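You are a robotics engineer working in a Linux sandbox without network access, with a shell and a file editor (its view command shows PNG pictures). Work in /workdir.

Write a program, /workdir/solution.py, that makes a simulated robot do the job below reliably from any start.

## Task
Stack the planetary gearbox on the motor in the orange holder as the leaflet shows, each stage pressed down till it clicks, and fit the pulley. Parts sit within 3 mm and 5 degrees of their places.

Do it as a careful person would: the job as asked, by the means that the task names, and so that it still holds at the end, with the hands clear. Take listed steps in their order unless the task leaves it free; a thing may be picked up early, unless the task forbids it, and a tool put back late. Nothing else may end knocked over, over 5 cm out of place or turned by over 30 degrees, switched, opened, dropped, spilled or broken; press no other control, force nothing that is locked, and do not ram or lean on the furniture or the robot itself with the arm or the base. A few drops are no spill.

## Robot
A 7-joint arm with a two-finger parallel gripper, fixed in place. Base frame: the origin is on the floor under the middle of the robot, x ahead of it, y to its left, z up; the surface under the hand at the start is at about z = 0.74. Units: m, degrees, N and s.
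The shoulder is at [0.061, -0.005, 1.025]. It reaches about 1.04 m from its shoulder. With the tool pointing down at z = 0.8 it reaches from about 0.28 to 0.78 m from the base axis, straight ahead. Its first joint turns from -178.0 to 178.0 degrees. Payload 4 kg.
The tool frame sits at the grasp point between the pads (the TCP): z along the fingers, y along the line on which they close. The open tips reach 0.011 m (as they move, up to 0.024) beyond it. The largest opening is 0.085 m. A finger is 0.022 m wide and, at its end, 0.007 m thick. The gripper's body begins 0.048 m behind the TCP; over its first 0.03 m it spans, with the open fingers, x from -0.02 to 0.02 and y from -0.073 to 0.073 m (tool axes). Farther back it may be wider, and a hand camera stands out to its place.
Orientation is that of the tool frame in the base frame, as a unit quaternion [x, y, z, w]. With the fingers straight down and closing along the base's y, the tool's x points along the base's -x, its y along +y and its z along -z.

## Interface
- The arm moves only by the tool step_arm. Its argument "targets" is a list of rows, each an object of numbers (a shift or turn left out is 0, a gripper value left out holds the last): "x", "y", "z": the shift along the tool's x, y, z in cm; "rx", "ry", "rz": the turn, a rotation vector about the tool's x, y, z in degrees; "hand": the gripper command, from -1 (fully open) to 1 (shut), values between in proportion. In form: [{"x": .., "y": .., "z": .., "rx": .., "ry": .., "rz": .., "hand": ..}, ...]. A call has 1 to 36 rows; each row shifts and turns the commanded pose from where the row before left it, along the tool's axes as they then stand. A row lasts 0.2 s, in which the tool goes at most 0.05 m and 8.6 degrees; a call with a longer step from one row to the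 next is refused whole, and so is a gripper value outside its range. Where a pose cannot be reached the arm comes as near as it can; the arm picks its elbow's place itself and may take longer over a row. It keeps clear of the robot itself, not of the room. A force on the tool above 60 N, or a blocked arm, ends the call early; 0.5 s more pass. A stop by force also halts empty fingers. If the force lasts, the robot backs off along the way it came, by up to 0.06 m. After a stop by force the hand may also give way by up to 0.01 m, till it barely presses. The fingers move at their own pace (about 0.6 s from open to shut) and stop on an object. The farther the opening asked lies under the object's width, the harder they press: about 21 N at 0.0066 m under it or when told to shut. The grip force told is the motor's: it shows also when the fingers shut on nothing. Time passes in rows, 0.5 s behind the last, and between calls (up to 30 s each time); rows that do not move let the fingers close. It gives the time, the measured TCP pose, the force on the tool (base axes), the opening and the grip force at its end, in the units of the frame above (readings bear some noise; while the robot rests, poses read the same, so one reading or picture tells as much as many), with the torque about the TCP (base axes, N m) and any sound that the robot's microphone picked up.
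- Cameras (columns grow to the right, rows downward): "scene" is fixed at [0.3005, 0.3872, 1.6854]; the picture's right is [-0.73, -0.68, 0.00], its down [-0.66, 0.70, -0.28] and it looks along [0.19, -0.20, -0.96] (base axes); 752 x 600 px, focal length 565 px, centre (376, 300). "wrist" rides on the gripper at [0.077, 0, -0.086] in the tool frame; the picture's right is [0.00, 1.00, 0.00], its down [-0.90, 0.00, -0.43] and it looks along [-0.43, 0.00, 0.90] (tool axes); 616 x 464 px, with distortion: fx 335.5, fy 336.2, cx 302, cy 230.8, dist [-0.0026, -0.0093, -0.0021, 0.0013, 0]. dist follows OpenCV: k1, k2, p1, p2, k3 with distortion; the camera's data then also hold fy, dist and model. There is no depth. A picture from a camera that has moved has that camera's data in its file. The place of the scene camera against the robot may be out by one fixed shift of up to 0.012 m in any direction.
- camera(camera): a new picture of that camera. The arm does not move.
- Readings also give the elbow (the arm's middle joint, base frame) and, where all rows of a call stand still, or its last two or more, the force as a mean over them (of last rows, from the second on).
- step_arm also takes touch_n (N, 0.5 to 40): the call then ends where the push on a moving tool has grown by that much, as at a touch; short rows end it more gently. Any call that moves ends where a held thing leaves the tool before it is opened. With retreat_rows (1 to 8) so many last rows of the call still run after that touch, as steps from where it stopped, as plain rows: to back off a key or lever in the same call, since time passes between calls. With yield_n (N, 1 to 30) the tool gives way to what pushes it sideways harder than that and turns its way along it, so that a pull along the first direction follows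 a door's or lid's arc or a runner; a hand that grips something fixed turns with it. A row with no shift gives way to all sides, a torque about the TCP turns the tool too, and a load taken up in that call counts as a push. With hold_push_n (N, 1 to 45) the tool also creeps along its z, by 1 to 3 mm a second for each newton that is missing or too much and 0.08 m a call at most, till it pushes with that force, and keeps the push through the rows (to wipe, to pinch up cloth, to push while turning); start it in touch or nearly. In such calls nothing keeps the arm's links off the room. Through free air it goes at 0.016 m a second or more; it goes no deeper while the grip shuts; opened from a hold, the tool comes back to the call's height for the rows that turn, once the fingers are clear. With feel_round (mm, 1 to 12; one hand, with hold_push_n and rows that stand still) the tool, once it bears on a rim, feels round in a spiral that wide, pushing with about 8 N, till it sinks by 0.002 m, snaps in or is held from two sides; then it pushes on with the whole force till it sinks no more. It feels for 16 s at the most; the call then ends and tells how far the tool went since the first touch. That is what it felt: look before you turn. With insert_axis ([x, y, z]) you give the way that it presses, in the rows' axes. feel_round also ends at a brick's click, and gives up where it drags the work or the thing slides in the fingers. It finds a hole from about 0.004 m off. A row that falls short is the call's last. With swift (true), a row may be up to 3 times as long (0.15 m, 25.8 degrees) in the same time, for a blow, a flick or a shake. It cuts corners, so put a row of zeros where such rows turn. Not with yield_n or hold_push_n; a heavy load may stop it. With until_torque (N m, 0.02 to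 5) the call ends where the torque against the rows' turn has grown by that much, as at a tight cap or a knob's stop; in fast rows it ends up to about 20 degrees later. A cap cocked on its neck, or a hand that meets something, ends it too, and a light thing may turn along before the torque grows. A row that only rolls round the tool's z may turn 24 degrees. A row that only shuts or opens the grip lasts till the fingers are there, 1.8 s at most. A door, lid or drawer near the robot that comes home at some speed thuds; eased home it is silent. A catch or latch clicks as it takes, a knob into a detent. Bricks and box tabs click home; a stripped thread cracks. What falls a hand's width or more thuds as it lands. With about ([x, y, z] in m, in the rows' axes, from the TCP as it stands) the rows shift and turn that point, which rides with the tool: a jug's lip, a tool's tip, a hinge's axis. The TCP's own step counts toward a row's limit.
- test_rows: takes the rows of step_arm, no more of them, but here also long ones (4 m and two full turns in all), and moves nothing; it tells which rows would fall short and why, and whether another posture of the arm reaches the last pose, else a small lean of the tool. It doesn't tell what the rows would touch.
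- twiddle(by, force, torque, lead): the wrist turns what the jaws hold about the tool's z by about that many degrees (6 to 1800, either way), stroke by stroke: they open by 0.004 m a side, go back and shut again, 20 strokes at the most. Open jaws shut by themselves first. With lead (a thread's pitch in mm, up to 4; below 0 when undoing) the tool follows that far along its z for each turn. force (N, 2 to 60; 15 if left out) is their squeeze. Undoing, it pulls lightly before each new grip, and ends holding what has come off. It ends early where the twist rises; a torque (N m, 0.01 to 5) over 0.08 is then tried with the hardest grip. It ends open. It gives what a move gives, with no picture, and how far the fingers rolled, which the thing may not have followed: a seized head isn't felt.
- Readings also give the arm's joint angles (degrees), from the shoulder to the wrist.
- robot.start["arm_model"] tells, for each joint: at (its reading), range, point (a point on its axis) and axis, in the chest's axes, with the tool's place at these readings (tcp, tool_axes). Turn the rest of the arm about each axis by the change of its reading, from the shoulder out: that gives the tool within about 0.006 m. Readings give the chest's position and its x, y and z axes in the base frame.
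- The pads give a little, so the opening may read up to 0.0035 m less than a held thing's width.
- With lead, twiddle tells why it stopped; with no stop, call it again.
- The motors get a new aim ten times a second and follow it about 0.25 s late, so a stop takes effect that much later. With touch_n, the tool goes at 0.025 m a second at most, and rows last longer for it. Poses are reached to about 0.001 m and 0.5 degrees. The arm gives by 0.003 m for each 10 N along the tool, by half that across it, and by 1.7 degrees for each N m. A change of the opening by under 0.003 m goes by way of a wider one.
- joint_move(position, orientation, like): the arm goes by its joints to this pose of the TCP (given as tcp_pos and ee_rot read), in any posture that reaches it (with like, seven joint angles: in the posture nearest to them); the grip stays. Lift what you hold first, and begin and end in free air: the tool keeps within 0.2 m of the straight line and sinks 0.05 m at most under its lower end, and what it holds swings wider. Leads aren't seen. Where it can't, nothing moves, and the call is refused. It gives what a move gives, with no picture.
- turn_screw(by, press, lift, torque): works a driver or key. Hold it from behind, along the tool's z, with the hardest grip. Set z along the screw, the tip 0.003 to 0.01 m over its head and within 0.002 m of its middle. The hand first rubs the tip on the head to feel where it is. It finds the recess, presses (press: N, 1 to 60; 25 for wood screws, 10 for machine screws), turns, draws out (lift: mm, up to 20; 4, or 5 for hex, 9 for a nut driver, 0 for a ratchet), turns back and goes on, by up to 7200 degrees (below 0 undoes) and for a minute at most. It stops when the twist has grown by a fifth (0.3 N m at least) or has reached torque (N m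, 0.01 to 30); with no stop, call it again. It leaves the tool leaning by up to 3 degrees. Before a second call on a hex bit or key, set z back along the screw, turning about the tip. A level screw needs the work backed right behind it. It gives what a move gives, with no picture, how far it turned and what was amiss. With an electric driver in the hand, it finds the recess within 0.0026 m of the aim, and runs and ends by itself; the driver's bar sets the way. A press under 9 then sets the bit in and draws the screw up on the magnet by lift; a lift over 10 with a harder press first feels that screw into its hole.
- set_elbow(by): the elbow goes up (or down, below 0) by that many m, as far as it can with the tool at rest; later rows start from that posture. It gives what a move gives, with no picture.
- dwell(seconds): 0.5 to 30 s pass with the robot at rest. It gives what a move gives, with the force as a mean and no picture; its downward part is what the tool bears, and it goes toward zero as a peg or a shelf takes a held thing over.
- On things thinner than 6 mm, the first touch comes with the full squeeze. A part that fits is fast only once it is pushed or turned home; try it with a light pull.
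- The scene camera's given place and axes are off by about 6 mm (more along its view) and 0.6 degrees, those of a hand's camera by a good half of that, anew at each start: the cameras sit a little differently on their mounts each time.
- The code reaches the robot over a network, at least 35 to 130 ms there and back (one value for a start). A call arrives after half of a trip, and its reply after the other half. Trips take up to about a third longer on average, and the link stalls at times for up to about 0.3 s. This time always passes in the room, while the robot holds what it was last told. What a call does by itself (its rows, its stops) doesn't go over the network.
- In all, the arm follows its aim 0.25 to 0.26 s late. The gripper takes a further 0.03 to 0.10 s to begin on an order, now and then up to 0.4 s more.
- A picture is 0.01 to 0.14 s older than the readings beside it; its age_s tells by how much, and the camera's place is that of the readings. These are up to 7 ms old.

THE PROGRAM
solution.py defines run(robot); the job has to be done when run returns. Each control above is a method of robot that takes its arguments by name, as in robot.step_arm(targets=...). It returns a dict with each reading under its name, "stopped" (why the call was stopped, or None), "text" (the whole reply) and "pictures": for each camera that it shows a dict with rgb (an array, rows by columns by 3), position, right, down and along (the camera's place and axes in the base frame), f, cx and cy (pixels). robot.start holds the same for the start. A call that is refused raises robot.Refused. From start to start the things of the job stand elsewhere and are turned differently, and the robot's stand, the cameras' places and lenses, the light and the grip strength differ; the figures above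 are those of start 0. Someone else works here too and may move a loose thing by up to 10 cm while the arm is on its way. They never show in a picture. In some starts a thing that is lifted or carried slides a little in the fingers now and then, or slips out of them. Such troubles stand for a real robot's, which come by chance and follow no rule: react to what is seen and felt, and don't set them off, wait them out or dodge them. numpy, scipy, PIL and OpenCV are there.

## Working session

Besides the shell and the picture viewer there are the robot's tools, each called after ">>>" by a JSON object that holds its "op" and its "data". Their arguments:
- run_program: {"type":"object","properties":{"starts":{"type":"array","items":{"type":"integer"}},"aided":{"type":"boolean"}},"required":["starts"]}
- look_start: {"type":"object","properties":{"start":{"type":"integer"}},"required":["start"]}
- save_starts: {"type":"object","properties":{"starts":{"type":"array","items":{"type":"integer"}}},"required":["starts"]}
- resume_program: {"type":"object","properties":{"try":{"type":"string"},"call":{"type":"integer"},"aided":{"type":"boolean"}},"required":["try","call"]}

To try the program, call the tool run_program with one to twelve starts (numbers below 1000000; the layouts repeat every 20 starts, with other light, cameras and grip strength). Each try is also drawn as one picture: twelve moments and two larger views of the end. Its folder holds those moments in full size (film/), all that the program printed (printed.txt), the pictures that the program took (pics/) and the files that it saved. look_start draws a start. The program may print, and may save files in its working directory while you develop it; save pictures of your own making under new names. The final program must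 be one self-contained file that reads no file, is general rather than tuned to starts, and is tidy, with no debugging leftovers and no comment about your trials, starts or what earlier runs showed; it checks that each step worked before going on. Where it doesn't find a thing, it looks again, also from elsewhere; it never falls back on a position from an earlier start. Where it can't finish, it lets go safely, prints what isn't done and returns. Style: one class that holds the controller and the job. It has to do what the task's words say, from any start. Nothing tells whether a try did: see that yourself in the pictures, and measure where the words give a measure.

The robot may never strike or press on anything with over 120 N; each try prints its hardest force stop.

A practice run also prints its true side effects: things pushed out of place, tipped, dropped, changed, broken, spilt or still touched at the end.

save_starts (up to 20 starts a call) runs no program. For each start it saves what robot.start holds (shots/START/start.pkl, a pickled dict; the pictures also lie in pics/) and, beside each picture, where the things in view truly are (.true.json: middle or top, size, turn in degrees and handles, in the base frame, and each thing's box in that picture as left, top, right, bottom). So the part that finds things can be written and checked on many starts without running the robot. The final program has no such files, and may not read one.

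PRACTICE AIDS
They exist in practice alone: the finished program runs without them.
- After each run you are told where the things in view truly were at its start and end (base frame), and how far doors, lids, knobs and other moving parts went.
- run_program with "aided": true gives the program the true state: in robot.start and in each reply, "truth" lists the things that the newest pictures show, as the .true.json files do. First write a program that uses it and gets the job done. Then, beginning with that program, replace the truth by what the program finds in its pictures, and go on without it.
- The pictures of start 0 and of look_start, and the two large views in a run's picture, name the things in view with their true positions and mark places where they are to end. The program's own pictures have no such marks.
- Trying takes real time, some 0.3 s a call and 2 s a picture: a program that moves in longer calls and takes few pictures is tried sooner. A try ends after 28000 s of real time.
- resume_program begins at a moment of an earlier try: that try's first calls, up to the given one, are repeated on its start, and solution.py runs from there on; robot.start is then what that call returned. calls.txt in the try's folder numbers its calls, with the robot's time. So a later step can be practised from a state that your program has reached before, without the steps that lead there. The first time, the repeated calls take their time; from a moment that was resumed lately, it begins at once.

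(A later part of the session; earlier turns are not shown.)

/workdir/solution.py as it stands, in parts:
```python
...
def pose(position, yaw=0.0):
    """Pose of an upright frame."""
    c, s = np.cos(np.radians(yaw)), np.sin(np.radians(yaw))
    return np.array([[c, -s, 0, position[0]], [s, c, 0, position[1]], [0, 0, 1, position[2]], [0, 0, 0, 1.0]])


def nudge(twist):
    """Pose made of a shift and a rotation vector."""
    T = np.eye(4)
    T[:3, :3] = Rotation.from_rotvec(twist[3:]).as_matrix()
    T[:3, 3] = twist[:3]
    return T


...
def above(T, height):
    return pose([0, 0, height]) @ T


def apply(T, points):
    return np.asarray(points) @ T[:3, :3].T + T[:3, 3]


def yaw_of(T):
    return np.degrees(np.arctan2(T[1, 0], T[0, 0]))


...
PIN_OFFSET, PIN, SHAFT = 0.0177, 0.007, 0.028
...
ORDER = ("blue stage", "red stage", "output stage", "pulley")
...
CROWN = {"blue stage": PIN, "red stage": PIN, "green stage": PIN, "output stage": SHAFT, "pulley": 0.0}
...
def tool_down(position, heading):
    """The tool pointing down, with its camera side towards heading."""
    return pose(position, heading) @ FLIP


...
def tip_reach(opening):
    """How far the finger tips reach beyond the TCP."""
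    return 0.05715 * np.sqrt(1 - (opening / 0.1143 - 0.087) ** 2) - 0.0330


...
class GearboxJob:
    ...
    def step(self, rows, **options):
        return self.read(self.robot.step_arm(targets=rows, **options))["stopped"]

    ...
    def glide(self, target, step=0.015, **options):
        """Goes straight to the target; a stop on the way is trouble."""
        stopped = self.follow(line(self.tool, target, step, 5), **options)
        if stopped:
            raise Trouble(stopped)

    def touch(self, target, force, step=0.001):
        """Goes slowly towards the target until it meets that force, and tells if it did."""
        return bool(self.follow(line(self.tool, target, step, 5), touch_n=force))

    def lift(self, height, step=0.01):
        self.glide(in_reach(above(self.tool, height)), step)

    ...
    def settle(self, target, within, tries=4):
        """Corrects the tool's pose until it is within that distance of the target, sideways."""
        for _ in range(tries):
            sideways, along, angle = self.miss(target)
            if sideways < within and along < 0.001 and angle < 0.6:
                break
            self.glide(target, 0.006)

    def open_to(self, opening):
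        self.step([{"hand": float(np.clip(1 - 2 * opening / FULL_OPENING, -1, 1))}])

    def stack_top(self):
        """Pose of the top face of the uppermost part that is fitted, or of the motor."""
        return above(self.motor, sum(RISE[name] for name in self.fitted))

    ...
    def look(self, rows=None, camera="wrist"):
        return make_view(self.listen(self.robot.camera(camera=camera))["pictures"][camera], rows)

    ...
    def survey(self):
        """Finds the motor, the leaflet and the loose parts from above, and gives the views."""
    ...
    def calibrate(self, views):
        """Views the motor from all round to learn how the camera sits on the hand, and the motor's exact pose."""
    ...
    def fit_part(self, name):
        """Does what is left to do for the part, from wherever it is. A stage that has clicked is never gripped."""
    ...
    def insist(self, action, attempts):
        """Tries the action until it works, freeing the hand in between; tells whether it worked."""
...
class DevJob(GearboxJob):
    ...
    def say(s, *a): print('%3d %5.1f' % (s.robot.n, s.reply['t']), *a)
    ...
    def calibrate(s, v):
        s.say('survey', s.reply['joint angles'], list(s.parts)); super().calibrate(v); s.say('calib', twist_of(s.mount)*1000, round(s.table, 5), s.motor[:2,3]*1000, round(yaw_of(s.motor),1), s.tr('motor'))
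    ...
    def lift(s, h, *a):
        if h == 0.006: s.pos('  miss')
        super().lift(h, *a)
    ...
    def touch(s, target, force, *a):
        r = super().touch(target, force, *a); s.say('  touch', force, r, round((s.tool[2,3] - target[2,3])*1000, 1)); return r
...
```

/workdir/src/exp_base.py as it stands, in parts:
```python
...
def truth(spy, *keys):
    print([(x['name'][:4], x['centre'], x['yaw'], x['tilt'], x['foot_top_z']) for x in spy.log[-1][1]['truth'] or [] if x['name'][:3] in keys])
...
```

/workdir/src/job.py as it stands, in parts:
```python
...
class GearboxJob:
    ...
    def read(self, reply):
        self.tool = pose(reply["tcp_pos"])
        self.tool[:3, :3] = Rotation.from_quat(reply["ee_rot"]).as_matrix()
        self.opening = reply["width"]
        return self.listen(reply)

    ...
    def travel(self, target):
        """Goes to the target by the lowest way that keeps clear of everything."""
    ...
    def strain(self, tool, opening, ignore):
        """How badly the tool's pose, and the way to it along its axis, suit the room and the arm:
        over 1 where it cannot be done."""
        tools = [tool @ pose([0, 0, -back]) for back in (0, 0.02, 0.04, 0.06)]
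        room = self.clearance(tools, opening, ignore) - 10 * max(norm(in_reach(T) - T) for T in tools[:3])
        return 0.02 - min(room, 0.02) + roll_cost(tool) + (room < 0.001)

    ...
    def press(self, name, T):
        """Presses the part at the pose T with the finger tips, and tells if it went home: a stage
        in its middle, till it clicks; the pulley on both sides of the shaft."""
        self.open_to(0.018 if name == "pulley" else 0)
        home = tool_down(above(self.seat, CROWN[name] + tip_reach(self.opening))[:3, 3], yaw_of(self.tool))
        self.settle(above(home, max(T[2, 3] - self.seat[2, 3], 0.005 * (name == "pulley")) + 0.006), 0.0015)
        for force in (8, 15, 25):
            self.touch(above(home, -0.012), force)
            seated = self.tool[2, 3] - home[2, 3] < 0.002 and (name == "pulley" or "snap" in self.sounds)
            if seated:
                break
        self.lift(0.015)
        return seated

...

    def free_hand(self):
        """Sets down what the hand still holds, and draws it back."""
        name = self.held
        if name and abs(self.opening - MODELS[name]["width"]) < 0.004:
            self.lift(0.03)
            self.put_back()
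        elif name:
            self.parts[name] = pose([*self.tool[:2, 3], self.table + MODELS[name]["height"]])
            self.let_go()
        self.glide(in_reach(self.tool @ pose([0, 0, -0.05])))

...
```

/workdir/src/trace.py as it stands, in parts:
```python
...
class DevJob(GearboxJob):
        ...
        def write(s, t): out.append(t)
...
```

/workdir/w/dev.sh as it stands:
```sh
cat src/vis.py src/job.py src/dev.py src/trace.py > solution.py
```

>>> {"op": "run_program", "data": {"starts": [20,21,22,23,24,25,26,27,28,29], "aided": true}}

```text
start 20: the program ran to its end; ended at 262 s after 173 calls; force stops 0; side effects: none; picture: runs/023_start20/film.png
truly, at the start (base frame, m): toothed pulley middle [0.502, 0.463, 0.749], turned -52.0 degrees; blue gear stage middle [0.518, 0.229, 0.753], turned -140.0 degrees; red gear stage middle [0.511, 0.054, 0.753], turned -124.0 degrees; output stage middle [0.592, -0.02, 0.764], turned -177.0 degrees; arm motor middle [0.61, 0.26, 0.785], turned -90.0 degrees; green gear stage middle [0.525, 0.385, 0.753], turned -98.0 degrees
truly, at the end (base frame, m): toothed pulley middle [0.61, 0.261, 0.893], turned -90.0 degrees; blue gear stage middle [0.61, 0.261, 0.833], turned -90.0 degrees; red gear stage middle [0.61, 0.261, 0.854], turned -90.0 degrees; output stage middle [0.61, 0.261, 0.885], turned -90.0 degrees; arm motor middle [0.61, 0.26, 0.785], turned -90.0 degrees; planetary gearbox leaflet middle [0.791, 0.227, 0.873], turned -90.0 degrees; green gear stage middle [0.525, 0.385, 0.753], turned -98.0 degrees
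misses 4 layouts 0 sounds ['snap', 'snap', 'snap, pop']
Not sure: a latch was heard to let go.
The gearbox is stacked and the pulley is fitted.

start 21: the program ran to its end; ended at 240 s after 149 calls; force stops 0; side effects: none; picture: runs/023_start21/film.png
truly, at the start (base frame, m): toothed pulley middle [0.562, -0.127, 0.749], turned 158.0 degrees; blue gear stage middle [0.568, 0.013, 0.753], turned 24.0 degrees; red gear stage middle [0.281, -0.257, 0.753], turned -67.0 degrees; output stage middle [0.189, -0.371, 0.764], turned -122.0 degrees; arm motor middle [0.438, -0.212, 0.785], turned -135.0 degrees; green gear stage middle [0.467, -0.064, 0.753], turned -143.0 degrees; planetary gearbox leaflet middle [0.562, -0.337, 0.873], turned -136.0 degrees
truly, at the end (base frame, m): toothed pulley middle [0.438, -0.212, 0.893], turned 44.0 degrees; blue gear stage middle [0.438, -0.212, 0.834], turned 45.0 degrees; red gear stage middle [0.438, -0.212, 0.854], turned 44.0 degrees; output stage middle [0.438, -0.212, 0.885], turned -136.0 degrees; arm motor middle [0.438, -0.212, 0.785], turned -135.0 degrees; planetary gearbox leaflet middle [0.562, -0.337, 0.873], turned -136.0 degrees; green gear stage middle [0.467, -0.064, 0.753], turned -143.0 degrees
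misses 1 layouts 0 sounds ['snap', 'snap', 'snap']
The gearbox is stacked and the pulley is fitted.

start 22: the program ran to its end; ended at 275 s after 178 calls; force stops 0; side effects: none; picture: runs/023_start22/film.png
truly, at the start (base frame, m): toothed pulley middle [0.437, -0.513, 0.749], turned -24.0 degrees; blue gear stage middle [0.362, -0.533, 0.753], turned -3.0 degrees; red gear stage middle [0.18, -0.538, 0.753], turned 43.0 degrees; output stage middle [0.083, -0.501, 0.764], turned -151.0 degrees; arm motor middle [0.26, -0.51, 0.785], turned -180.0 degrees
truly, at the end (base frame, m): toothed pulley middle [0.26, -0.51, 0.893], turned -60.0 degrees; blue gear stage middle [0.26, -0.51, 0.834], turned 0.0 degrees; red gear stage middle [0.26, -0.51, 0.854], turned 180.0 degrees; output stage middle [0.26, -0.51, 0.885], turned 180.0 degrees; arm motor middle [0.26, -0.51, 0.785], turned 180.0 degrees; planetary gearbox leaflet middle [0.24, -0.685, 0.873], turned -180.0 degrees; green gear stage middle [0.385, -0.425, 0.753], turned 172.0 degrees
misses 3 layouts 0 sounds ['snap', 'snap', 'snap']
Trouble: the pulley is not where it was
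The gearbox is stacked and the pulley is fitted.

start 23: the program ran to its end; ended at 473 s after 280 calls; force stops 0; side effects: none; picture: runs/023_start23/film.png
truly, at the start (base frame, m): toothed pulley middle [0.635, -0.188, 0.749], turned -158.0 degrees; blue gear stage middle [0.369, -0.271, 0.753], turned 62.0 degrees; red gear stage middle [0.411, -0.406, 0.753], turned 29.0 degrees; output stage middle [0.296, -0.42, 0.764], turned 59.0 degrees; arm motor middle [0.474, -0.318, 0.785], turned -135.0 degrees
truly, at the end (base frame, m): toothed pulley middle [0.473, -0.318, 0.893], turned 166.0 degrees; blue gear stage middle [0.473, -0.318, 0.834], turned 46.0 degrees; red gear stage middle [0.473, -0.318, 0.854], turned -134.0 degrees; output stage middle [0.473, -0.318, 0.885], turned 46.0 degrees; arm motor middle [0.473, -0.318, 0.785], turned -134.0 degrees; planetary gearbox leaflet middle [0.652, -0.396, 0.873], turned -134.0 degrees; green gear stage middle [0.502, -0.17, 0.753], turned -143.0 degrees
misses 11 layouts 1 sounds ['snap', 'snap', 'thud', 'snap']
Trouble: stopped in row 8: the held thing left the tool; the commanded pose is now the measured one
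Trouble: stopped in row 10: the held thing left the tool; the commanded pose is now the measured one
Trouble: the output stage is not where it was
The gearbox is stacked and the pulley is fitted.

start 24: the program ran to its end; ended at 284 s after 193 calls; force stops 0; side effects: none; picture: runs/023_start24/film.png
truly, at the start (base frame, m): toothed pulley middle [0.351, -0.447, 0.749], turned 115.0 degrees; blue gear stage middle [0.425, -0.563, 0.753], turned 64.0 degrees; red gear stage middle [0.195, -0.498, 0.753], turned -14.0 degrees; output stage middle [0.058, -0.56, 0.764], turned -41.0 degrees
truly, at the end (base frame, m): toothed pulley middle [0.31, -0.561, 0.893], turned 119.0 degrees; blue gear stage middle [0.31, -0.561, 0.834], turned 0.0 degrees; red gear stage middle [0.31, -0.561, 0.854], turned 0.0 degrees; output stage middle [0.31, -0.561, 0.885], turned 0.0 degrees; arm motor middle [0.31, -0.561, 0.785], turned 180.0 degrees; planetary gearbox leaflet middle [0.201, -0.72, 0.873], turned -178.0 degrees; green gear stage middle [0.435, -0.475, 0.753], turned 172.0 degrees
misses 7 layouts 0 sounds ['snap', 'snap', 'snap']
Trouble: the output stage is not where it was
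The gearbox is stacked and the pulley is fitted.

start 25: the program ran to its end; ended at 465 s after 294 calls; force stops 0; side effects: none; picture: runs/023_start25/film.png
truly, at the start (base frame, m): toothed pulley middle [0.51, -0.151, 0.749], turned 80.0 degrees; blue gear stage middle [0.318, -0.362, 0.753], turned -19.0 degrees; red gear stage middle [0.173, -0.337, 0.753], turned 74.0 degrees; output stage middle [0.284, -0.273, 0.764], turned 88.0 degrees; green gear stage middle [0.431, -0.099, 0.753], turned -143.0 degrees; arm motor middle [0.403, -0.248, 0.785], turned -135.0 degrees; planetary gearbox leaflet middle [0.522, -0.406, 0.873], turned -136.0 degrees
truly, at the end (base frame, m): toothed pulley middle [0.403, -0.247, 0.893], turned -17.0 degrees; blue gear stage middle [0.403, -0.247, 0.834], turned 43.0 degrees; red gear stage middle [0.403, -0.247, 0.854], turned -137.0 degrees; output stage middle [0.403, -0.247, 0.885], turned -137.0 degrees; arm motor middle [0.403, -0.247, 0.785], turned -137.0 degrees; planetary gearbox leaflet middle [0.522, -0.406, 0.873], turned -136.0 degrees; green gear stage middle [0.431, -0.099, 0.753], turned -143.0 degrees
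misses 14 layouts 0 sounds ['snap', 'snap', 'snap']
Trouble: stopped in row 8: the held thing left the tool; the commanded pose is now the measured one
Trouble: the pulley does not sit in the fingers as it should
Trouble: stopped in row 8: the held thing left the tool; the commanded pose is now the measured one
The gearbox is stacked and the pulley is fitted.

start 26: the program ran to its end; ended at 333 s after 197 calls; force stops 0; side effects: none; picture: runs/023_start26/film.png
truly, at the start (base frame, m): toothed pulley middle [0.119, -0.554, 0.749], turned -158.0 degrees; blue gear stage middle [0.415, -0.545, 0.753], turned -12.0 degrees; red gear stage middle [0.168, -0.463, 0.753], turned -74.0 degrees; output stage middle [0.041, -0.509, 0.764], turned -24.0 degrees; arm motor middle [0.21, -0.56, 0.785], turned -180.0 degrees
truly, at the end (base frame, m): toothed pulley middle [0.21, -0.56, 0.893], turned -179.0 degrees; blue gear stage middle [0.21, -0.56, 0.834], turned -1.0 degrees; red gear stage middle [0.21, -0.56, 0.854], turned -1.0 degrees; output stage middle [0.21, -0.56, 0.885], turned -1.0 degrees; arm motor middle [0.21, -0.56, 0.785], turned 179.0 degrees; planetary gearbox leaflet middle [0.16, -0.734, 0.873], turned -177.0 degrees; green gear stage middle [0.335, -0.475, 0.753], turned 172.0 degrees
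misses 7 layouts 1 sounds ['snap', 'snap', 'snap']
Trouble: the blue stage had to be moved out of a tight place
The gearbox is stacked and the pulley is fitted.

start 27: the program ran to its end; ended at 233 s after 149 calls; force stops 0; side effects: none; picture: runs/023_start27/film.png
truly, at the start (base frame, m): toothed pulley middle [0.354, 0.4, 0.749], turned -164.0 degrees; blue gear stage middle [0.507, 0.419, 0.753], turned 140.0 degrees; red gear stage middle [0.578, 0.168, 0.753], turned -12.0 degrees; output stage middle [0.69, 0.213, 0.764], turned 179.0 degrees; green gear stage middle [0.453, 0.361, 0.753], turned -53.0 degrees; arm motor middle [0.601, 0.332, 0.785], turned -45.0 degrees; planetary gearbox leaflet middle [0.681, 0.505, 0.873], turned -46.0 degrees
truly, at the end (base frame, m): toothed pulley middle [0.601, 0.332, 0.893], turned -167.0 degrees; blue gear stage middle [0.601, 0.332, 0.834], turned 135.0 degrees; red gear stage middle [0.601, 0.332, 0.854], turned -45.0 degrees; output stage middle [0.601, 0.332, 0.885], turned 135.0 degrees; arm motor middle [0.601, 0.332, 0.785], turned -45.0 degrees; planetary gearbox leaflet middle [0.681, 0.505, 0.873], turned -46.0 degrees; green gear stage middle [0.453, 0.361, 0.753], turned -53.0 degrees
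misses 1 layouts 0 sounds ['snap', 'snap', 'snap']
The gearbox is stacked and the pulley is fitted.

start 28: the program ran to its end; ended at 350 s after 230 calls; force stops 0; side effects: none; picture: runs/023_start28/film.png
truly, at the start (base frame, m): toothed pulley middle [0.538, 0.212, 0.749], turned -166.0 degrees; blue gear stage middle [0.334, 0.428, 0.753], turned -117.0 degrees; red gear stage middle [0.579, 0.134, 0.753], turned 54.0 degrees; output stage middle [0.734, 0.167, 0.764], turned -119.0 degrees; green gear stage middle [0.382, 0.361, 0.753], turned -53.0 degrees; arm motor middle [0.53, 0.332, 0.785], turned -45.0 degrees; planetary gearbox leaflet middle [0.59, 0.491, 0.873], turned -46.0 degrees
truly, at the end (base frame, m): toothed pulley middle [0.53, 0.333, 0.893], turned -106.0 degrees; blue gear stage middle [0.53, 0.333, 0.834], turned -46.0 degrees; red gear stage middle [0.53, 0.333, 0.854], turned 134.0 degrees; output stage middle [0.53, 0.333, 0.885], turned -46.0 degrees; arm motor middle [0.53, 0.333, 0.785], turned -46.0 degrees; planetary gearbox leaflet middle [0.59, 0.491, 0.873], turned -46.0 degrees; green gear stage middle [0.382, 0.361, 0.753], turned -53.0 degrees
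misses 10 layouts 0 sounds ['snap', 'snap', 'snap']
Trouble: stopped in row 6: the held thing left the tool; the commanded pose is now the measured one
The gearbox is stacked and the pulley is fitted.

start 29: the program ran to its end; ended at 278 s after 181 calls; force stops 0; side effects: none; picture: runs/023_start29/film.png
truly, at the start (base frame, m): toothed pulley middle [0.38, -0.153, 0.749], turned -84.0 degrees; blue gear stage middle [0.477, -0.033, 0.753], turned -81.0 degrees; red gear stage middle [0.241, -0.313, 0.753], turned -116.0 degrees; output stage middle [0.32, -0.354, 0.764], turned -118.0 degrees; planetary gearbox leaflet middle [0.52, -0.38, 0.873], turned -134.0 degrees; arm motor middle [0.403, -0.248, 0.785], turned -135.0 degrees; green gear stage middle [0.431, -0.099, 0.753], turned -143.0 degrees
truly, at the end (base frame, m): toothed pulley middle [0.403, -0.248, 0.893], turned 165.0 degrees; blue gear stage middle [0.403, -0.248, 0.834], turned -135.0 degrees; red gear stage middle [0.403, -0.248, 0.854], turned -135.0 degrees; output stage middle [0.403, -0.248, 0.885], turned 45.0 degrees; arm motor middle [0.403, -0.248, 0.785], turned -135.0 degrees; planetary gearbox leaflet middle [0.52, -0.38, 0.873], turned -134.0 degrees; green gear stage middle [0.431, -0.099, 0.753], turned -143.0 degrees
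misses 6 layouts 0 sounds ['snap', 'snap', 'snap']
The gearbox is stacked and the pulley is fitted.
```

```bash
cd /workdir && cut -c1-150 runs/023_start20/trace.txt; grep -E "miss|IN  |pick |present|grip|calib" runs/023_start25/trace.txt | cut -c1-150
```

```text
  7  15.8 survey [23.8, 46.1, -4.1, 28.9, 3.1, 104.9, 49.2] ['blue stage', 'red stage', 'output stage', 'pulley', 'green stage']
 21  42.0 calib [-1.42 -1.08 -5.63 -6.74 -2.59 -3.73] 0.7394 [609.26 259.55] 90.2 ([0.61, 0.26, 0.785], -90.0, 0)
 21  42.0 pick blue stage
 29  58.4   locate [ 0.3  -0.33 -0.16  0.   -0.    0.02]
 29  58.4   take [24.4, 47.0, -3.2, 92.7, 3.8, 40.5, 10.5] [0.0, -0.4, 0.5]
 31  62.1  picked roll 13 force 27 [24.2, 42.1, -3.8, 90.9, 3.5, 47.2, 10.6]
 34  66.5  grip [ 0.77 -0.24  4.76] moved [ 0.14 -0.51  0.63] [-0.26 -0.32  0.36]
 34  66.5   locate [ 0.41 -0.15 -0.05  0.   -0.   -0.02]
 34  66.5  present roll 69 [ 0.41 -0.15 -0.02]
 39  74.5   miss [-0.13 -0.5   6.06  0.    0.17  0.33] F [-1.04  0.4   2.81]
 44  80.8   miss [ 0.65 -0.28  6.67 -0.12  0.18 -0.3 ] F [-0.22  1.2   4.58]
 51  89.4   miss [ 0.83 -0.26  6.89 -0.08  0.01  0.04] F [0.85 0.04 3.68]
 58  98.1   IN   [-0.37 -0.3   3.69  0.12 -0.09  0.24] F [-1.3   0.33 -0.95]
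 62 101.4   locate [-0.01 -0.19  1.57 -0.29 -0.65  0.47]
 62 101.4  inspect True ([0.61, 0.26, 0.835], -90.0, 0)
   [66 t=109.0] heard: snap
 66 109.0   touch 8 True 11.7
 70 112.8   locate [ 0.27 -0.21  0.67 -0.22 -0.79  0.44]
 70 112.8  inspect True ([0.61, 0.26, 0.834], -90.0, 0)
 70 112.8 pick red stage
 78 125.6   locate [-0.08 -0.04 -0.19  0.    0.   -0.22]
 78 125.6   take [13.9, 42.3, 10.8, 104.9, -12.3, 34.3, -29.5] [0.6, 0.0, -0.4]
 80 129.4  picked roll -40 force 27 [14.9, 36.7, 12.4, 103.3, -10.7, 41.4, -30.7]
 83 134.2  grip [-0.65  0.95  5.79] moved [-0.22  1.49  0.31] [-0.13 -0.8  -0.71]
 83 134.2   locate [-0.28  0.05  0.16 -0.    0.    0.15]
 83 134.2  present roll -27 [-0.28  0.05  0.15]
 88 142.2   IN   [-0.38  0.84  4.1  -0.   -0.04  0.08] F [ 0.25  0.06 -1.05]
 92 145.5   locate [-0.01 -0.08  1.19  0.55 -0.17  0.35]
 92 145.5  inspect True ([0.61, 0.26, 0.855], -90.0, 0)
   [95 t=151.4] heard: snap
 95 151.4   touch 8 True 11.7
 99 155.1   locate [-0.04 -0.13  0.1   0.52 -0.17  0.39]
 99 155.1  inspect True ([0.61, 0.26, 0.854], -90.0, 0)
 99 155.1 pick output stage
111 170.9   locate [ 0.09 -0.19 -0.09 -0.   -0.    0.06]
111 170.9   take [-1.2, 48.7, 2.3, 87.9, -3.0, 43.4, 8.5] [0.7, -0.9, -0.3]
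113 174.6  picked roll 6 force 27 [-1.2, 43.9, 2.4, 86.4, -2.6, 49.8, 8.3]
116 180.2  grip [-0.93 -0.28  5.02] moved [-0.69 -1.3   0.73] [-0.08 -1.11 -0.35]
116 180.2   locate [-0.14 -0.06 -0.08 -0.   -0.    0.05]
116 180.2  present roll 69 [-0.14 -0.06  0.05]
123 190.2   miss [-0.09 -0.18  5.25  0.05  0.06 -0.41] F [-1.06 -0.47  2.54]
130 198.7   IN   [-0.14 -0.58  3.83  0.11  0.24  0.05] F [ 0.14 -0.36 -1.38]
134 202.1   locate [ 0.72  0.15  1.38 -0.12 -0.6   0.05]
134 202.1  inspect True ([0.61, 0.26, 0.886], -90.0, 0)
   [137 t=208.6] heard: snap, pop
137 208.6   touch 8 True 12.8
141 212.4   locate [ 0.6  -0.07  0.33 -0.12 -0.62  0.03]
141 212.4  inspect True ([0.61, 0.26, 0.885], -90.0, 0)
141 212.4 pick pulley
150 225.0   locate [-0.2   0.04 -0.01  0.    0.   -0.68]
150 225.0   take [41.0, 61.4, -12.6, 59.1, 12.9, 60.5, 15.7] [0.8, -0.3, -0.3]
152 228.8  picked roll 23 force 27 [40.9, 57.8, -13.1, 57.4, 12.3, 65.8, 16.1]
155 234.5  grip [-1.35  0.41  8.33] moved [-0.92  0.76  0.91] [ 0.08 -1.01  0.39]
155 234.5   locate [ 0.4   0.29  0.16  0.   -0.    0.12]
155 234.5  present roll 6 [0.4  0.29 0.12]
161 244.7   touch 4 False -1.0
161 244.7   IN   [-1.32 -0.51  3.98 -0.06  0.05  0.  ] F [ 1.6  -0.28 -0.64]
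165 248.2   locate [-0.09  0.1  -0.24 -0.37  1.05  0.08]
165 248.2  inspect True ([0.61, 0.261, 0.893], -90.0, 0)
168 256.0   touch 8 True 12.8
172 259.6   locate [-0.28 -0.57 -0.8   0.05  1.2   0.72]
172 259.6  inspect True ([0.61, 0.261, 0.893], -90.0, 0)
172 259.6 RECOVER 0.0586 [609.6 259.8 944.2]
Not sure: a latch was heard to let go.
The gearbox is stacked and the pulley is fitted.
 21  45.0 calib [-1.18 -2.46 -0.92 -0.06 -0.76 -4.55] 0.73991 [ 402.72 -246.76] 44.9 ([0.403, -0.248, 0.785], -135.0, 0)
 21  45.0 pick blue stage
 40  77.5 pick blue stage
 54 100.8  grip [ 0.89 -1.24  4.4 ] moved [ 1.5  -1.62  0.03] [-0.76 -0.01 -0.24]
 54 100.8  present roll 87 [ 0.24 -0.01 -0.01]
 58 108.2   miss [ 0.37  0.5   6.27 -0.09  0.05 -0.35] F [-1.88 -0.3   2.39]
 65 117.5   IN   [-0.64  0.22  3.31  0.23  0.32 -0.01] F [ 1.44 -0.23 -1.12]
 76 131.6 pick red stage
 90 159.2  grip [ 1.38 -1.18  3.94] moved [ 1.25 -1.16  0.06] [-0.7   0.07 -0.52]
 90 159.2  present roll 87 [-0.42  0.24 -1.2 ]
 94 166.5   miss [-1.06  0.45  6.41 -0.16  0.03  0.03] F [ 0.61 -1.01  4.53]
101 175.7   miss [-0.18  0.47  5.68  0.05  0.23  0.02] F [ 0.83 -1.59  4.6 ]
104 180.2   miss [-0.99 -0.02  6.43 -0.08  0.05 -0.04] F [-1.03 -0.32  6.11]
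111 189.5   miss [ 0.41 -1.13  6.93  0.35 -0.34  0.01] F [ 1.79 -2.34  5.86]
118 198.7   miss [-0.82 -0.1   6.31  0.12  0.13 -0.08] F [-0.13 -1.64  6.42]
123 205.5   IN   [-0.16 -0.16  3.3   0.02  0.14  0.28] F [1.01 1.42 1.65]
134 219.7 pick output stage
148 245.9  grip [ 0.75 -0.8  12.51] moved [ 0.57 -1.01  7.43] [-0.16 -1.62 -0.32]
148 245.9  present roll 86 [-0.07  0.22 -0.56]
153 254.0   miss [ 0.08  0.16  5.4  -0.25  0.12 -0.27] F [-0.02  0.14 -1.34]
160 263.1   miss [-0.   -0.43  5.25  0.35 -0.05 -0.14] F [1.85 0.98 2.52]
164 268.3   miss [-0.46  0.79  5.97  0.29 -0.31  0.11] F [ 2.29 -2.44  6.53]
171 277.3   miss [ 0.47  0.05  5.26 -0.01  0.2  -0.23] F [-0.73 -1.95  1.63]
178 286.3   miss [ 0.05 -0.61  5.69  0.26 -0.06  0.12] F [0.4  0.83 1.9 ]
182 291.5   miss [-0.45  1.11  5.52 -0.29 -0.12 -0.44] F [ 0.77 -0.95  3.5 ]
188 299.2   miss [ 0.04  0.47  5.8   0.25 -0.2   0.1 ] F [ 1.39 -0.61  2.84]
195 308.1   miss [ 0.36 -0.    5.43 -0.14 -0.31 -0.  ] F [1.38 0.73 2.73]
199 312.1  present roll 86 [0.01 0.24 0.02]
206 322.8   IN   [ 0.97 -0.35  3.39  0.13  0.35 -0.02] F [ 0.1   0.4  -1.17]
217 336.7 pick pulley
240 376.8 pick pulley
259 404.0 pick pulley
273 431.8  grip [-1.68  0.07 10.6 ] moved [-2.6 -0.4  2.1] [ 3.05 -1.62 -3.72]
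273 431.8  present roll -31 [-0.03  0.16 -0.34]
275 435.9  grip [-1.   -0.97  8.89] moved [ 0.68 -1.04 -1.71] [-2.65  1.07  3.45]
281 446.8   IN   [ 0.26  0.34  5.39 -0.23  0.11 -0.4 ] F [-1.43 -1.53  0.24]
```

```bash
cd /workdir && cat > src/exp8.py <<'E'
def MAIN(j):
    j.calibrate(j.survey())
    for name in ORDER[:3]:
        j.insist(lambda: j.fit_part(name), 10)
    j.say('=====', j.sounds)
    top = j.stack_top(); head = yaw_of(j.tool)
    def show(tag):
        j.step([{}]*3)
        j.say('#', tag, apply(inv(top), j.tool[:3,3])*1000, 'F', top[:3,:3].T @ j.reply.get('mean force', j.reply['force']), j.sounds); j.sounds.clear()
    def tr():
        j.look(); j.say('#', [(k[:3], v['centre'], v['yaw'], v['tilt']) for k, v in j.robot.truth.items() if 'stage' in k and 'green' not in k])
    j.open_to(0)
    home = tool_down(above(top, SHAFT + tip_reach(j.opening))[:3, 3], head)
    j.settle(above(home, 0.006), 0.0015)
    kind = int(abs(j.robot.start['tcp_pos'][0]) * 1e4) % 2
    for f in (8, 8, 10, 10):
        j.touch(above(home, -0.02), f); show('down %d' % f)
    j.lift(0.02); show('up')
    j.touch(above(home, -0.02), 8); show('down')
    for k in range(5):
        j.step([dict(x=0.05), {}]); show('slide x')
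    for k in range(6):
        j.step([dict(y=0.05), {}]); show('slide y')
    j.lift(0.02); show('up')
    # side push on the output's wall
    side = tool_down(apply(pose(top[:3,3], head), [-0.045, 0, -0.012 + tip_reach(0)]), head)
    j.glide(above(side, 0.05)); j.glide(side, 0.008)
    for f in (3, 3, 3, 3, 3, 3):
        j.touch(j.tool @ pose([0.015, 0, 0]), f); show('side')
    j.glide(side); j.lift(0.06); tr()
E
sh w/dev.sh; cat src/exp8.py >> solution.py
```

```text
(no output)
```

>>> {"op": "run_program", "data": {"starts": [27,21], "aided": true}}

```text
start 27: the program ran to its end; ended at 274 s after 181 calls; force stops 0; side effects: none; picture: runs/024_start27/film.png
truly, at the start (base frame, m): toothed pulley middle [0.354, 0.4, 0.749], turned -164.0 degrees; blue gear stage middle [0.507, 0.419, 0.753], turned 140.0 degrees; red gear stage middle [0.578, 0.168, 0.753], turned -12.0 degrees; output stage middle [0.69, 0.213, 0.764], turned 179.0 degrees; green gear stage middle [0.453, 0.361, 0.753], turned -53.0 degrees; arm motor middle [0.601, 0.332, 0.785], turned -45.0 degrees; planetary gearbox leaflet middle [0.681, 0.505, 0.873], turned -46.0 degrees
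truly, at the end (base frame, m): toothed pulley middle [0.354, 0.4, 0.749], turned -164.0 degrees; blue gear stage middle [0.601, 0.332, 0.835], turned 135.0 degrees; red gear stage middle [0.601, 0.332, 0.855], turned -45.0 degrees; output stage middle [0.601, 0.332, 0.886], turned 136.0 degrees; arm motor middle [0.601, 0.332, 0.785], turned -45.0 degrees; planetary gearbox leaflet middle [0.681, 0.505, 0.873], turned -46.0 degrees; green gear stage middle [0.453, 0.361, 0.753], turned -53.0 degrees
misses 2 layouts 0 sounds ['snap', 'snap', 'snap', 'pop']

start 21: the program ran to its end; ended at 261 s after 169 calls; force stops 0; side effects: none; picture: runs/024_start21/film.png
truly, at the start (base frame, m): toothed pulley middle [0.562, -0.127, 0.749], turned 158.0 degrees; blue gear stage middle [0.568, 0.013, 0.753], turned 24.0 degrees; red gear stage middle [0.281, -0.257, 0.753], turned -67.0 degrees; output stage middle [0.189, -0.371, 0.764], turned -122.0 degrees; arm motor middle [0.438, -0.212, 0.785], turned -135.0 degrees; green gear stage middle [0.467, -0.064, 0.753], turned -143.0 degrees; planetary gearbox leaflet middle [0.562, -0.337, 0.873], turned -136.0 degrees
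truly, at the end (base frame, m): toothed pulley middle [0.562, -0.127, 0.749], turned 158.0 degrees; blue gear stage middle [0.439, -0.212, 0.835], turned 45.0 degrees; red gear stage middle [0.439, -0.212, 0.855], turned 44.0 degrees; output stage middle [0.439, -0.212, 0.886], turned -136.0 degrees; arm motor middle [0.439, -0.212, 0.785], turned -136.0 degrees; green gear stage middle [0.467, -0.064, 0.753], turned -143.0 degrees; planetary gearbox leaflet middle [0.562, -0.337, 0.873], turned -136.0 degrees
misses 0 layouts 0 sounds ['snap', 'snap', 'snap', 'pop']
```

```bash
cd /workdir && for s in 27 21; do grep -E "#|=====|Error" runs/024_start$s/trace.txt | cut -c1-170; done
```

```text
126 194.0 ===== []
130 201.2 # down 8 [-0.16  0.41 52.57] F [-0.11  0.29  0.09] ['pop']
132 204.6 # down 8 [ 0.05  0.2  52.57] F [0.29 0.44 0.25] []
134 208.1 # down 10 [-0.02 -0.02 52.57] F [ 0.04 -0.1   0.34] []
136 211.5 # down 10 [-0.09 -0.09 52.57] F [0.06 0.04 0.4 ] []
138 214.2 # up [-0.02  0.27 72.17] F [-0.2  -0.04  0.03] []
140 221.5 # down [ 0.26  0.27 52.37] F [0.29 0.05 0.17] []
142 223.6 # slide x [-0.8   0.9  52.27] F [0.19 0.05 0.11] []
144 225.7 # slide x [-0.8   0.9  52.27] F [ 0.06 -0.04  0.22] []
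146 227.8 # slide x [-2.    0.81 52.47] F [-0.12 -0.04  0.09] []
148 230.0 # slide x [-2.    0.81 52.47] F [-0.06 -0.12 -0.06] []
150 232.1 # slide x [-3.07  1.16 52.47] F [-0.09  0.03  0.15] []
152 234.2 # slide y [-3.07  1.16 52.47] F [-0.14 -0.02  0.  ] []
154 236.3 # slide y [-2.65  1.73 52.57] F [-1.31 -1.12  2.12] []
156 238.4 # slide y [-2.65  1.73 52.57] F [-1.02 -1.06  2.82] []
158 240.5 # slide y [-3.09  3.14 52.47] F [ 0.35 -0.02  0.29] []
160 242.6 # slide y [-3.01  3.07 52.47] F [ 0.12 -0.16  0.13] []
162 244.7 # slide y [-2.17  3.78 52.77] F [-0.06  0.23 -0.03] []
164 247.4 # up [-2.1   4.   72.47] F [-0.08  0.2  -0.06] []
168 255.7 # side [36.69 -0.17 11.77] F [ 1.92  0.3  -0.27] []
170 259.0 # side [34.28  0.51 12.87] F [ 2.26 -0.11  0.97] []
172 261.9 # side [34.28 -0.2  11.87] F [ 2.53 -0.12  1.01] []
174 264.6 # side [34.28  0.09 11.87] F [ 2.29 -0.23  0.95] []
176 267.3 # side [33.58 -0.2  12.17] F [2.4  0.28 1.21] []
178 269.9 # side [33.79 -0.27 11.87] F [2.98 0.17 1.01] []
181 273.5 # [('blu', [0.601, 0.332, 0.835], 135.0, 0), ('red', [0.601, 0.332, 0.855], -45.0, 0), ('out', [0.601, 0.332, 0.886], 136.0, 0)]
114 184.2 ===== []
118 190.9 # down 8 [ 0.91 -0.02 52.14] F [-0.03  0.32 -0.03] []
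120 193.8 # down 8 [ 0.84 -0.1  52.14] F [ 0.05 -0.15  0.1 ] []
122 196.8 # down 10 [-0.3   0.44 52.14] F [-0.05 -0.19  0.12] ['pop']
124 199.9 # down 10 [ 0.55  0.04 52.14] F [-0.09 -0.24  0.  ] []
126 202.6 # up [-0.65  0.08 72.24] F [-0.08  0.03  0.  ] []
128 209.3 # down [-0.15  0.02 52.24] F [-0.23 -0.25  0.08] []
130 211.6 # slide x [-0.15  0.02 52.24] F [-0.18  0.27 -0.14] []
132 213.8 # slide x [ 0.5  -0.6  52.14] F [ 0.13 -0.36  0.15] []
134 215.9 # slide x [ 0.02 -1.39 52.14] F [-0.14  0.05  0.01] []
136 218.1 # slide x [-0.39 -2.39 52.24] F [-0.21 -0.32  0.14] []
138 220.2 # slide x [-0.39 -2.39 52.24] F [-0.08 -0.16 -0.23] []
140 222.5 # slide y [-0.39 -2.39 52.24] F [-0.14 -0.09 -0.1 ] []
142 224.6 # slide y [-0.79 -3.1  52.14] F [-0.1   0.14  0.07] []
144 226.8 # slide y [-1.66 -2.55 52.24] F [ 0.1  -0.2   0.03] []
146 228.9 # slide y [-1.66 -2.55 52.24] F [-0.04  0.08 -0.02] []
148 231.1 # slide y [-3.27 -2.94 52.24] F [0.07 0.24 0.1 ] []
150 233.2 # slide y [-3.27 -2.94 52.24] F [0.   0.18 0.25] []
152 235.9 # up [-3.14 -2.52 71.74] F [-0.05  0.09 -0.25] []
156 244.8 # side [ 0.03 34.61 10.44] F [-0.45  1.63  0.09] []
158 247.5 # side [ 0.28 32.71 10.44] F [-0.04  1.72  0.39] []
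160 249.9 # side [ 0.77 32.79 10.54] F [-0.78  2.25  0.12] []
162 252.6 # side [ 0.5  32.08 10.94] F [0.19 1.82 0.08] []
164 255.1 # side [ 0.02 31.57 11.34] F [ 0.84  2.19 -0.18] []
166 257.5 # side [ 0.17 31.15 11.54] F [0.34 2.26 1.42] []
169 260.8 # [('blu', [0.439, -0.212, 0.835], 45.0, 0), ('red', [0.439, -0.212, 0.855], 44.0, 0), ('out', [0.439, -0.212, 0.886], -136.0, 0)]
```

```bash
cd /workdir && cat > src/exp8.py <<'E'
def MAIN(j):
    j.calibrate(j.survey())
    def show(tag):
        top = j.stack_top(); R = top[:3,:3].T
        j.say('#', tag, apply(inv(top), j.tool[:3,3])*1000, 'F', R @ j.reply.get('mean force', j.reply['force']), 'T', R @ j.reply['wrist_torque'], j.sounds); s = list(j.sounds); j.sounds.clear(); return s
    for name in ORDER[:3]:
        j.insist(lambda: j.fit_part(name), 10)
        j.say('=====', name, j.sounds)
        j.open_to(0)
        home = tool_down(above(j.stack_top(), CROWN[name] + tip_reach(j.opening))[:3, 3], yaw_of(j.tool))
        j.settle(above(home, 0.003), 0.0015)
        for f in (3, 5, 7, 9, 11, 13, 16, 20, 25, 30, 40):
            j.step([{}] * 8, hold_push_n=f)
            if 'pop' in show('push %d' % f): break
        j.step([{}] * 8, hold_push_n=1); show('ease')
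        j.lift(0.03); show('up')
E
sh w/dev.sh; cat src/exp8.py >> solution.py
```

```text
(no output)
```

>>> {"op": "run_program", "data": {"starts": [27,21], "aided": true}}

```text
start 27: the program ran to its end; ended at 257 s after 154 calls; force stops 0; side effects: none; picture: runs/025_start27/film.png
truly, at the start (base frame, m): toothed pulley middle [0.354, 0.4, 0.749], turned -164.0 degrees; blue gear stage middle [0.507, 0.419, 0.753], turned 140.0 degrees; red gear stage middle [0.578, 0.168, 0.753], turned -12.0 degrees; output stage middle [0.69, 0.213, 0.764], turned 179.0 degrees; green gear stage middle [0.453, 0.361, 0.753], turned -53.0 degrees; arm motor middle [0.601, 0.332, 0.785], turned -45.0 degrees; planetary gearbox leaflet middle [0.681, 0.505, 0.873], turned -46.0 degrees
truly, at the end (base frame, m): toothed pulley middle [0.354, 0.4, 0.749], turned -164.0 degrees; blue gear stage middle [0.602, 0.333, 0.834], turned 135.0 degrees; red gear stage middle [0.602, 0.333, 0.854], turned -45.0 degrees; output stage middle [0.602, 0.333, 0.884], turned 135.0 degrees; arm motor middle [0.602, 0.333, 0.785], turned -45.0 degrees; planetary gearbox leaflet middle [0.681, 0.505, 0.873], turned -46.0 degrees; green gear stage middle [0.453, 0.361, 0.753], turned -53.0 degrees; cordless driver middle [0.952, 0.581, 0.768], turned 135.0 degrees
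misses 1 layouts 0 sounds ['snap', 'snap', 'pop', 'snap', 'pop, snap']

start 21: the program ran to its end; ended at 279 s after 161 calls; force stops 0; side effects: none; picture: runs/025_start21/film.png
truly, at the start (base frame, m): toothed pulley middle [0.562, -0.127, 0.749], turned 158.0 degrees; blue gear stage middle [0.568, 0.013, 0.753], turned 24.0 degrees; red gear stage middle [0.281, -0.257, 0.753], turned -67.0 degrees; output stage middle [0.189, -0.371, 0.764], turned -122.0 degrees; arm motor middle [0.438, -0.212, 0.785], turned -135.0 degrees; green gear stage middle [0.467, -0.064, 0.753], turned -143.0 degrees; planetary gearbox leaflet middle [0.562, -0.337, 0.873], turned -136.0 degrees
truly, at the end (base frame, m): toothed pulley middle [0.562, -0.127, 0.749], turned 158.0 degrees; blue gear stage middle [0.439, -0.213, 0.834], turned 44.0 degrees; red gear stage middle [0.439, -0.213, 0.854], turned 44.0 degrees; output stage middle [0.439, -0.213, 0.884], turned 44.0 degrees; arm motor middle [0.439, -0.213, 0.785], turned -136.0 degrees; planetary gearbox leaflet middle [0.562, -0.337, 0.873], turned -136.0 degrees; green gear stage middle [0.467, -0.064, 0.753], turned -143.0 degrees; cordless driver middle [0.686, -0.563, 0.768], turned 45.0 degrees
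misses 0 layouts 0 sounds ['snap', 'snap', 'pop', 'snap', 'pop, snap']
Trouble: the output stage is not where it was
```

```bash
cd /workdir && for s in 27 21; do grep -E "#|=====|Error" runs/025_start$s/trace.txt | cut -c1-170; done
```

```text
 56  96.8 ===== blue stage []
 60 103.1 # push 3 [ 0.06 -0.31 30.32] F [-0.01  0.59  1.95] T [ 0.03 -0.01  0.  ] []
 61 105.2 # push 5 [ 0.06 -0.31 30.22] F [0.34 1.42 4.92] T [ 0.04 -0.03 -0.03] []
 62 107.4 # push 7 [-0.01 -0.38 30.22] F [0.24 1.88 6.67] T [0.08 0.01 0.03] []
 63 109.5 # push 9 [-0.01 -0.38 30.22] F [-0.01  1.49  8.46] T [0.01 0.01 0.02] []
 64 111.7 # push 11 [-0.01 -0.38 30.22] F [ 0.26  2.22 10.67] T [ 0.05 -0.01  0.03] []
 65 113.9 # push 13 [-0.01 -0.38 30.22] F [-0.04  2.98 13.05] T [ 0.08 -0.02  0.02] []
 66 116.1 # push 16 [-0.01 -0.52 30.22] F [ 0.61  4.31 15.83] T [ 0.11 -0.01  0.01] []
 67 118.2 # push 20 [-0.01 -0.66 30.22] F [ 0.71  5.54 19.46] T [ 0.14 -0.03  0.04] []
 68 120.4 # push 25 [-0.08 -1.02 30.42] F [ 1.55  6.96 24.18] T [ 0.17 -0.07  0.  ] []
 69 122.5 # push 30 [-0.08 -0.88 30.42] F [ 1.94  8.74 29.  ] T [ 0.21 -0.08  0.  ] []
 70 124.7 # push 40 [-0.01 -0.95 30.32] F [ 3.36 12.21 38.54] T [ 0.3  -0.1  -0.03] []
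 71 126.8 # ease [-0.15  0.04 30.32] F [0.53 1.04 8.57] T [-0.01 -0.    0.  ] []
 72 128.6 # up [-0.29 -0.52 60.02] F [ 0.36  0.19 -0.04] T [-0.01  0.01 -0.02] []
103 173.6 ===== red stage []
106 178.6 # push 3 [-0.42 -0.14 30.42] F [0.27 0.85 2.22] T [ 0.02 -0.01 -0.03] []
107 180.8 # push 5 [-0.49 -0.21 30.42] F [0.39 1.63 5.05] T [ 0.04 -0.02  0.  ] []
108 182.9 # push 7 [-0.49 -0.21 30.42] F [0.25 2.26 6.81] T [ 0.08 -0.01 -0.01] []
109 185.2 # push 9 [-0.49 -0.21 30.42] F [0.71 3.05 8.73] T [ 0.07 -0.04  0.  ] []
110 187.3 # push 11 [-0.49 -0.21 30.42] F [ 0.99  3.51 10.82] T [ 0.08 -0.05  0.  ] []
111 189.5 # push 13 [-0.49 -0.21 30.42] F [ 1.13  4.51 12.82] T [ 0.17 -0.07  0.  ] []
112 191.6 # push 16 [-0.56 -0.42 30.32] F [ 1.31  4.94 15.59] T [ 0.14 -0.04  0.02] ['pop']
113 193.8 # ease [-0.14  0.14 30.42] F [-0.33  0.11  3.29] T [0.   0.   0.01] []
114 195.5 # up [-1.06  0.07 60.02] F [0.14 0.01 0.08] T [-0.    0.03  0.  ] []
144 237.0 ===== output stage []
147 242.1 # push 3 [-0.27  0.24 52.42] F [0.17 0.57 2.46] T [-0.01 -0.02 -0.03] []
148 244.3 # push 5 [-0.34  0.17 52.32] F [0.27 1.48 4.81] T [ 0.04 -0.07 -0.01] []
149 246.5 # push 7 [-0.34  0.17 52.32] F [0.39 1.84 6.53] T [ 0.02 -0.06  0.01] []
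150 248.6 # push 9 [-0.41  0.1  52.32] F [0.8  2.63 8.96] T [ 0.08 -0.04 -0.04] []
151 250.8 # push 11 [-0.41  0.1  52.32] F [ 0.17  2.77 10.36] T [ 0.1  -0.04  0.03] []
152 252.9 # push 13 [-0.62 -0.4  52.12] F [ 0.41  2.69 12.62] T [ 0.09 -0.04  0.  ] ['pop', 'snap']
153 255.1 # ease [ 0.01  0.52 52.12] F [-0.5  -0.26  3.02] T [-0.02  0.04  0.  ] []
154 256.9 # up [-0.48  1.02 81.72] F [-0.01  0.49  0.09] T [-0.01  0.04  0.01] []
 52  93.2 ===== blue stage []
 55  98.2 # push 3 [ 0.97 -0.16 30.35] F [-0.37  0.32  2.1 ] T [ 0.02  0.04 -0.01] []
 56 100.4 # push 5 [ 0.97 -0.16 30.35] F [-0.45  0.72  5.05] T [ 0.06  0.07 -0.03] []
 57 102.6 # push 7 [ 0.97 -0.16 30.25] F [-0.62  1.41  6.94] T [0.04 0.05 0.01] []
 58 104.8 # push 9 [ 1.04 -0.23 30.25] F [-0.81  1.72  8.65] T [0.04 0.06 0.  ] []
 59 106.9 # push 11 [ 1.04 -0.23 30.25] F [-0.87  2.29 10.92] T [ 0.06  0.09 -0.01] []
 60 109.1 # push 13 [ 1.11 -0.3  30.25] F [-1.63  2.7  13.02] T [ 0.07  0.06 -0.02] []
 61 111.3 # push 16 [ 1.18 -0.37 30.25] F [-1.57  3.35 15.65] T [ 0.08  0.09 -0.03] []
 62 113.4 # push 20 [ 1.18 -0.37 30.25] F [-1.9   4.09 19.71] T [0.13 0.1  0.01] []
 63 115.6 # push 25 [ 1.18 -0.51 30.25] F [-1.58  4.54 24.67] T [ 0.15  0.11 -0.02] []
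 64 117.8 # push 30 [ 1.25 -0.58 30.15] F [-1.76  5.76 29.53] T [ 0.14  0.1  -0.05] []
 65 120.0 # push 40 [ 1.6  -0.65 30.15] F [-3.    7.97 39.22] T [ 0.23  0.16 -0.02] []
 66 122.1 # ease [ 0.33 -0.09 30.35] F [-0.2   0.55  5.67] T [-0.01 -0.03 -0.01] []
 67 123.9 # up [ 0.19 -0.37 59.35] F [-0.01 -0.1   0.38] T [ 0.01 -0.01  0.01] []
 99 171.5 ===== red stage []
102 176.7 # push 3 [ 0.22 -0.8  30.35] F [-0.24  0.14  2.  ] T [-0.01  0.01 -0.05] []
103 178.9 # push 5 [ 0.22 -0.8  30.25] F [-0.54  0.53  4.98] T [ 0.06 -0.01 -0.03] []
104 181.0 # push 7 [ 0.29 -0.87 30.25] F [-0.62  1.41  6.95] T [ 0.04  0.02 -0.04] []
105 183.2 # push 9 [ 0.29 -0.87 30.25] F [-0.91  1.57  8.8 ] T [0.04 0.03 0.03] []
106 185.4 # push 11 [ 0.29 -0.87 30.25] F [-1.05  2.26 10.65] T [0.08 0.02 0.02] []
107 187.6 # push 13 [ 0.36 -0.94 30.25] F [-1.45  2.82 12.76] T [0.06 0.04 0.  ] []
108 189.7 # push 16 [ 0.43 -0.87 30.25] F [-1.57  3.23 15.78] T [0.08 0.08 0.04] []
109 191.9 # push 20 [ 0.5  -1.08 30.15] F [-2.04  4.37 19.59] T [ 0.15  0.08 -0.01] ['pop']
110 194.1 # ease [ 0.43 -1.01 30.25] F [-0.36  0.7   3.02] T [ 0.03 -0.03  0.  ] []
111 195.8 # up [ 1.13  0.13 59.45] F [ 0.01 -0.12  0.16] T [ 0.03 -0.01 -0.01] []
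150 256.2 ===== output stage []
153 261.6 # push 3 [-0.31 -0.36 52.25] F [-0.38  0.62  2.33] T [ 0.01  0.04 -0.02] []
154 263.8 # push 5 [-0.31 -0.36 52.25] F [-0.33  0.88  4.93] T [-0.01  0.01  0.02] []
155 266.0 # push 7 [-0.31 -0.36 52.25] F [-0.57  1.32  6.93] T [ 0.02  0.01 -0.01] []
156 268.2 # push 9 [-0.31 -0.36 52.25] F [-0.77  1.61  8.67] T [ 0.04 -0.01  0.03] []
157 270.4 # push 11 [-0.24 -0.43 52.25] F [-1.09  2.13 10.92] T [ 0.06  0.05 -0.01] []
158 272.5 # push 13 [-0.3  -0.5  52.25] F [-1.39  2.63 12.97] T [0.08 0.06 0.  ] []
159 274.7 # push 16 [ 0.05 -0.71 51.85] F [-1.21  2.58 15.69] T [ 0.06  0.04 -0.01] ['pop', 'snap']
160 276.9 # ease [-0.16 -0.64 51.95] F [0.17 0.31 2.51] T [-0.05 -0.04  0.02] []
161 278.7 # up [-0.59 -0.23 81.45] F [-0.25  0.1   0.14] T [-0.01 -0.01  0.01] []
```

```bash
cd /workdir && python3 - <<'E'
s=open('src/job.py').read()
old=s[s.index("        for force in (8, 15, 25):"):s.index("        self.lift(0.015)\n        return seated")]
new='''        self.touch(above(home, -0.004), 2, 0.0006)
        for force in (3.5, 4.5, 6, 8, 12, 20):
            self.step([{}] * 6, hold_push_n=force)
            seated = self.tool[2, 3] - home[2, 3] < 0.002 and (name == "pulley" or "snap" in self.sounds)
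            if seated:
                break
'''
s=s.replace(old,new)
open('src/job.py','w').write(s)
s=open('src/trace.py').read()
s=s.replace("    def free_hand(s","""    def step(s, rows, **o):
        r = super().step(rows, **o)
        if 'hold_push_n' in o: s.say('  push', o['hold_push_n'], round(s.tool[2,3]*1000, 1), s.reply.get('mean force'))
        return r
    def free_hand(s""")
open('src/trace.py','w').write(s)
E
cat > src/exp8.py <<'E'
def MAIN(j):
    j.calibrate(j.survey())
    def show(tag):
        top = j.motor; R = top[:3,:3].T
        j.say('#', tag, apply(inv(top), j.tool[:3,3])*1000, 'F', R @ j.reply.get('mean force', j.reply['force']), 'T', R @ j.reply['wrist_torque'], j.sounds); s = list(j.sounds); j.sounds.clear(); return s
    for name in ORDER[:3]:
        j.insist(lambda: j.fit_part(name), 10)
    j.say('=====', name, j.sounds)
    j.open_to(0)
    home = tool_down(above(j.stack_top(), CROWN[name] + tip_reach(j.opening))[:3, 3], yaw_of(j.tool))
    def provoke():
        j.travel(above(home, 0.02))
        j.settle(above(home, 0.003), 0.0015)
        j.touch(above(home, -0.004), 2, 0.0006)
        for f in (4, 5, 6, 7, 8, 9, 10, 11, 12, 14, 16, 20, 25):
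            j.step([{}] * 6, hold_push_n=f)
            if 'pop' in show('push %d' % f): break
        j.lift(0.03); show('up')
    def side(level):
        def tool(turn):
            point = apply(j.motor @ pose([0,0,0], turn), [-0.025, 0, level])
            return tool_down(point, yaw_of(j.motor) + turn) @ nudge(np.radians([0,0,0,0,40,0])) @ pose([-0.011, 0, -tip_reach(0)])
        T = min((tool(t) for t in range(0, 360, 90)), key=lambda T: j.strain(T @ pose([0,0,-0.02]), 0, []))
        j.travel(T @ pose([0,0,-0.05])); j.glide(T @ pose([0,0,-0.008]), 0.008)
        j.touch(T @ pose([0,0,0.006]), 2, 0.0006); show('side touch')
        for f in (3, 4, 5, 6, 8, 10, 14):
            j.step([{}] * 6, hold_push_n=f)
            if 'snap' in show('side %d' % f): break
        j.glide(T @ pose([0,0,-0.05]), 0.008); show('back')
    provoke(); side(0.013); provoke(); provoke(); side(0.033)
    j.travel(above(home, 0.04))
    j.insist(lambda: j.fit_part('pulley'), 10); show('pulley')
    j.open_to(0.018)
    home = tool_down(above(j.stack_top(), tip_reach(j.opening))[:3, 3], yaw_of(j.tool))
    j.settle(above(home, 0.012), 0.0015); j.touch(above(home, -0.004), 2, 0.0006)
    for f in (4, 6, 8, 10, 12, 14, 16, 20, 25, 35):
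        j.step([{}] * 6, hold_push_n=f); show('pulley %d' % f)
    j.lift(0.05)
E
sh w/dev.sh; cat src/exp8.py >> solution.py
```

```text
(no output)
```

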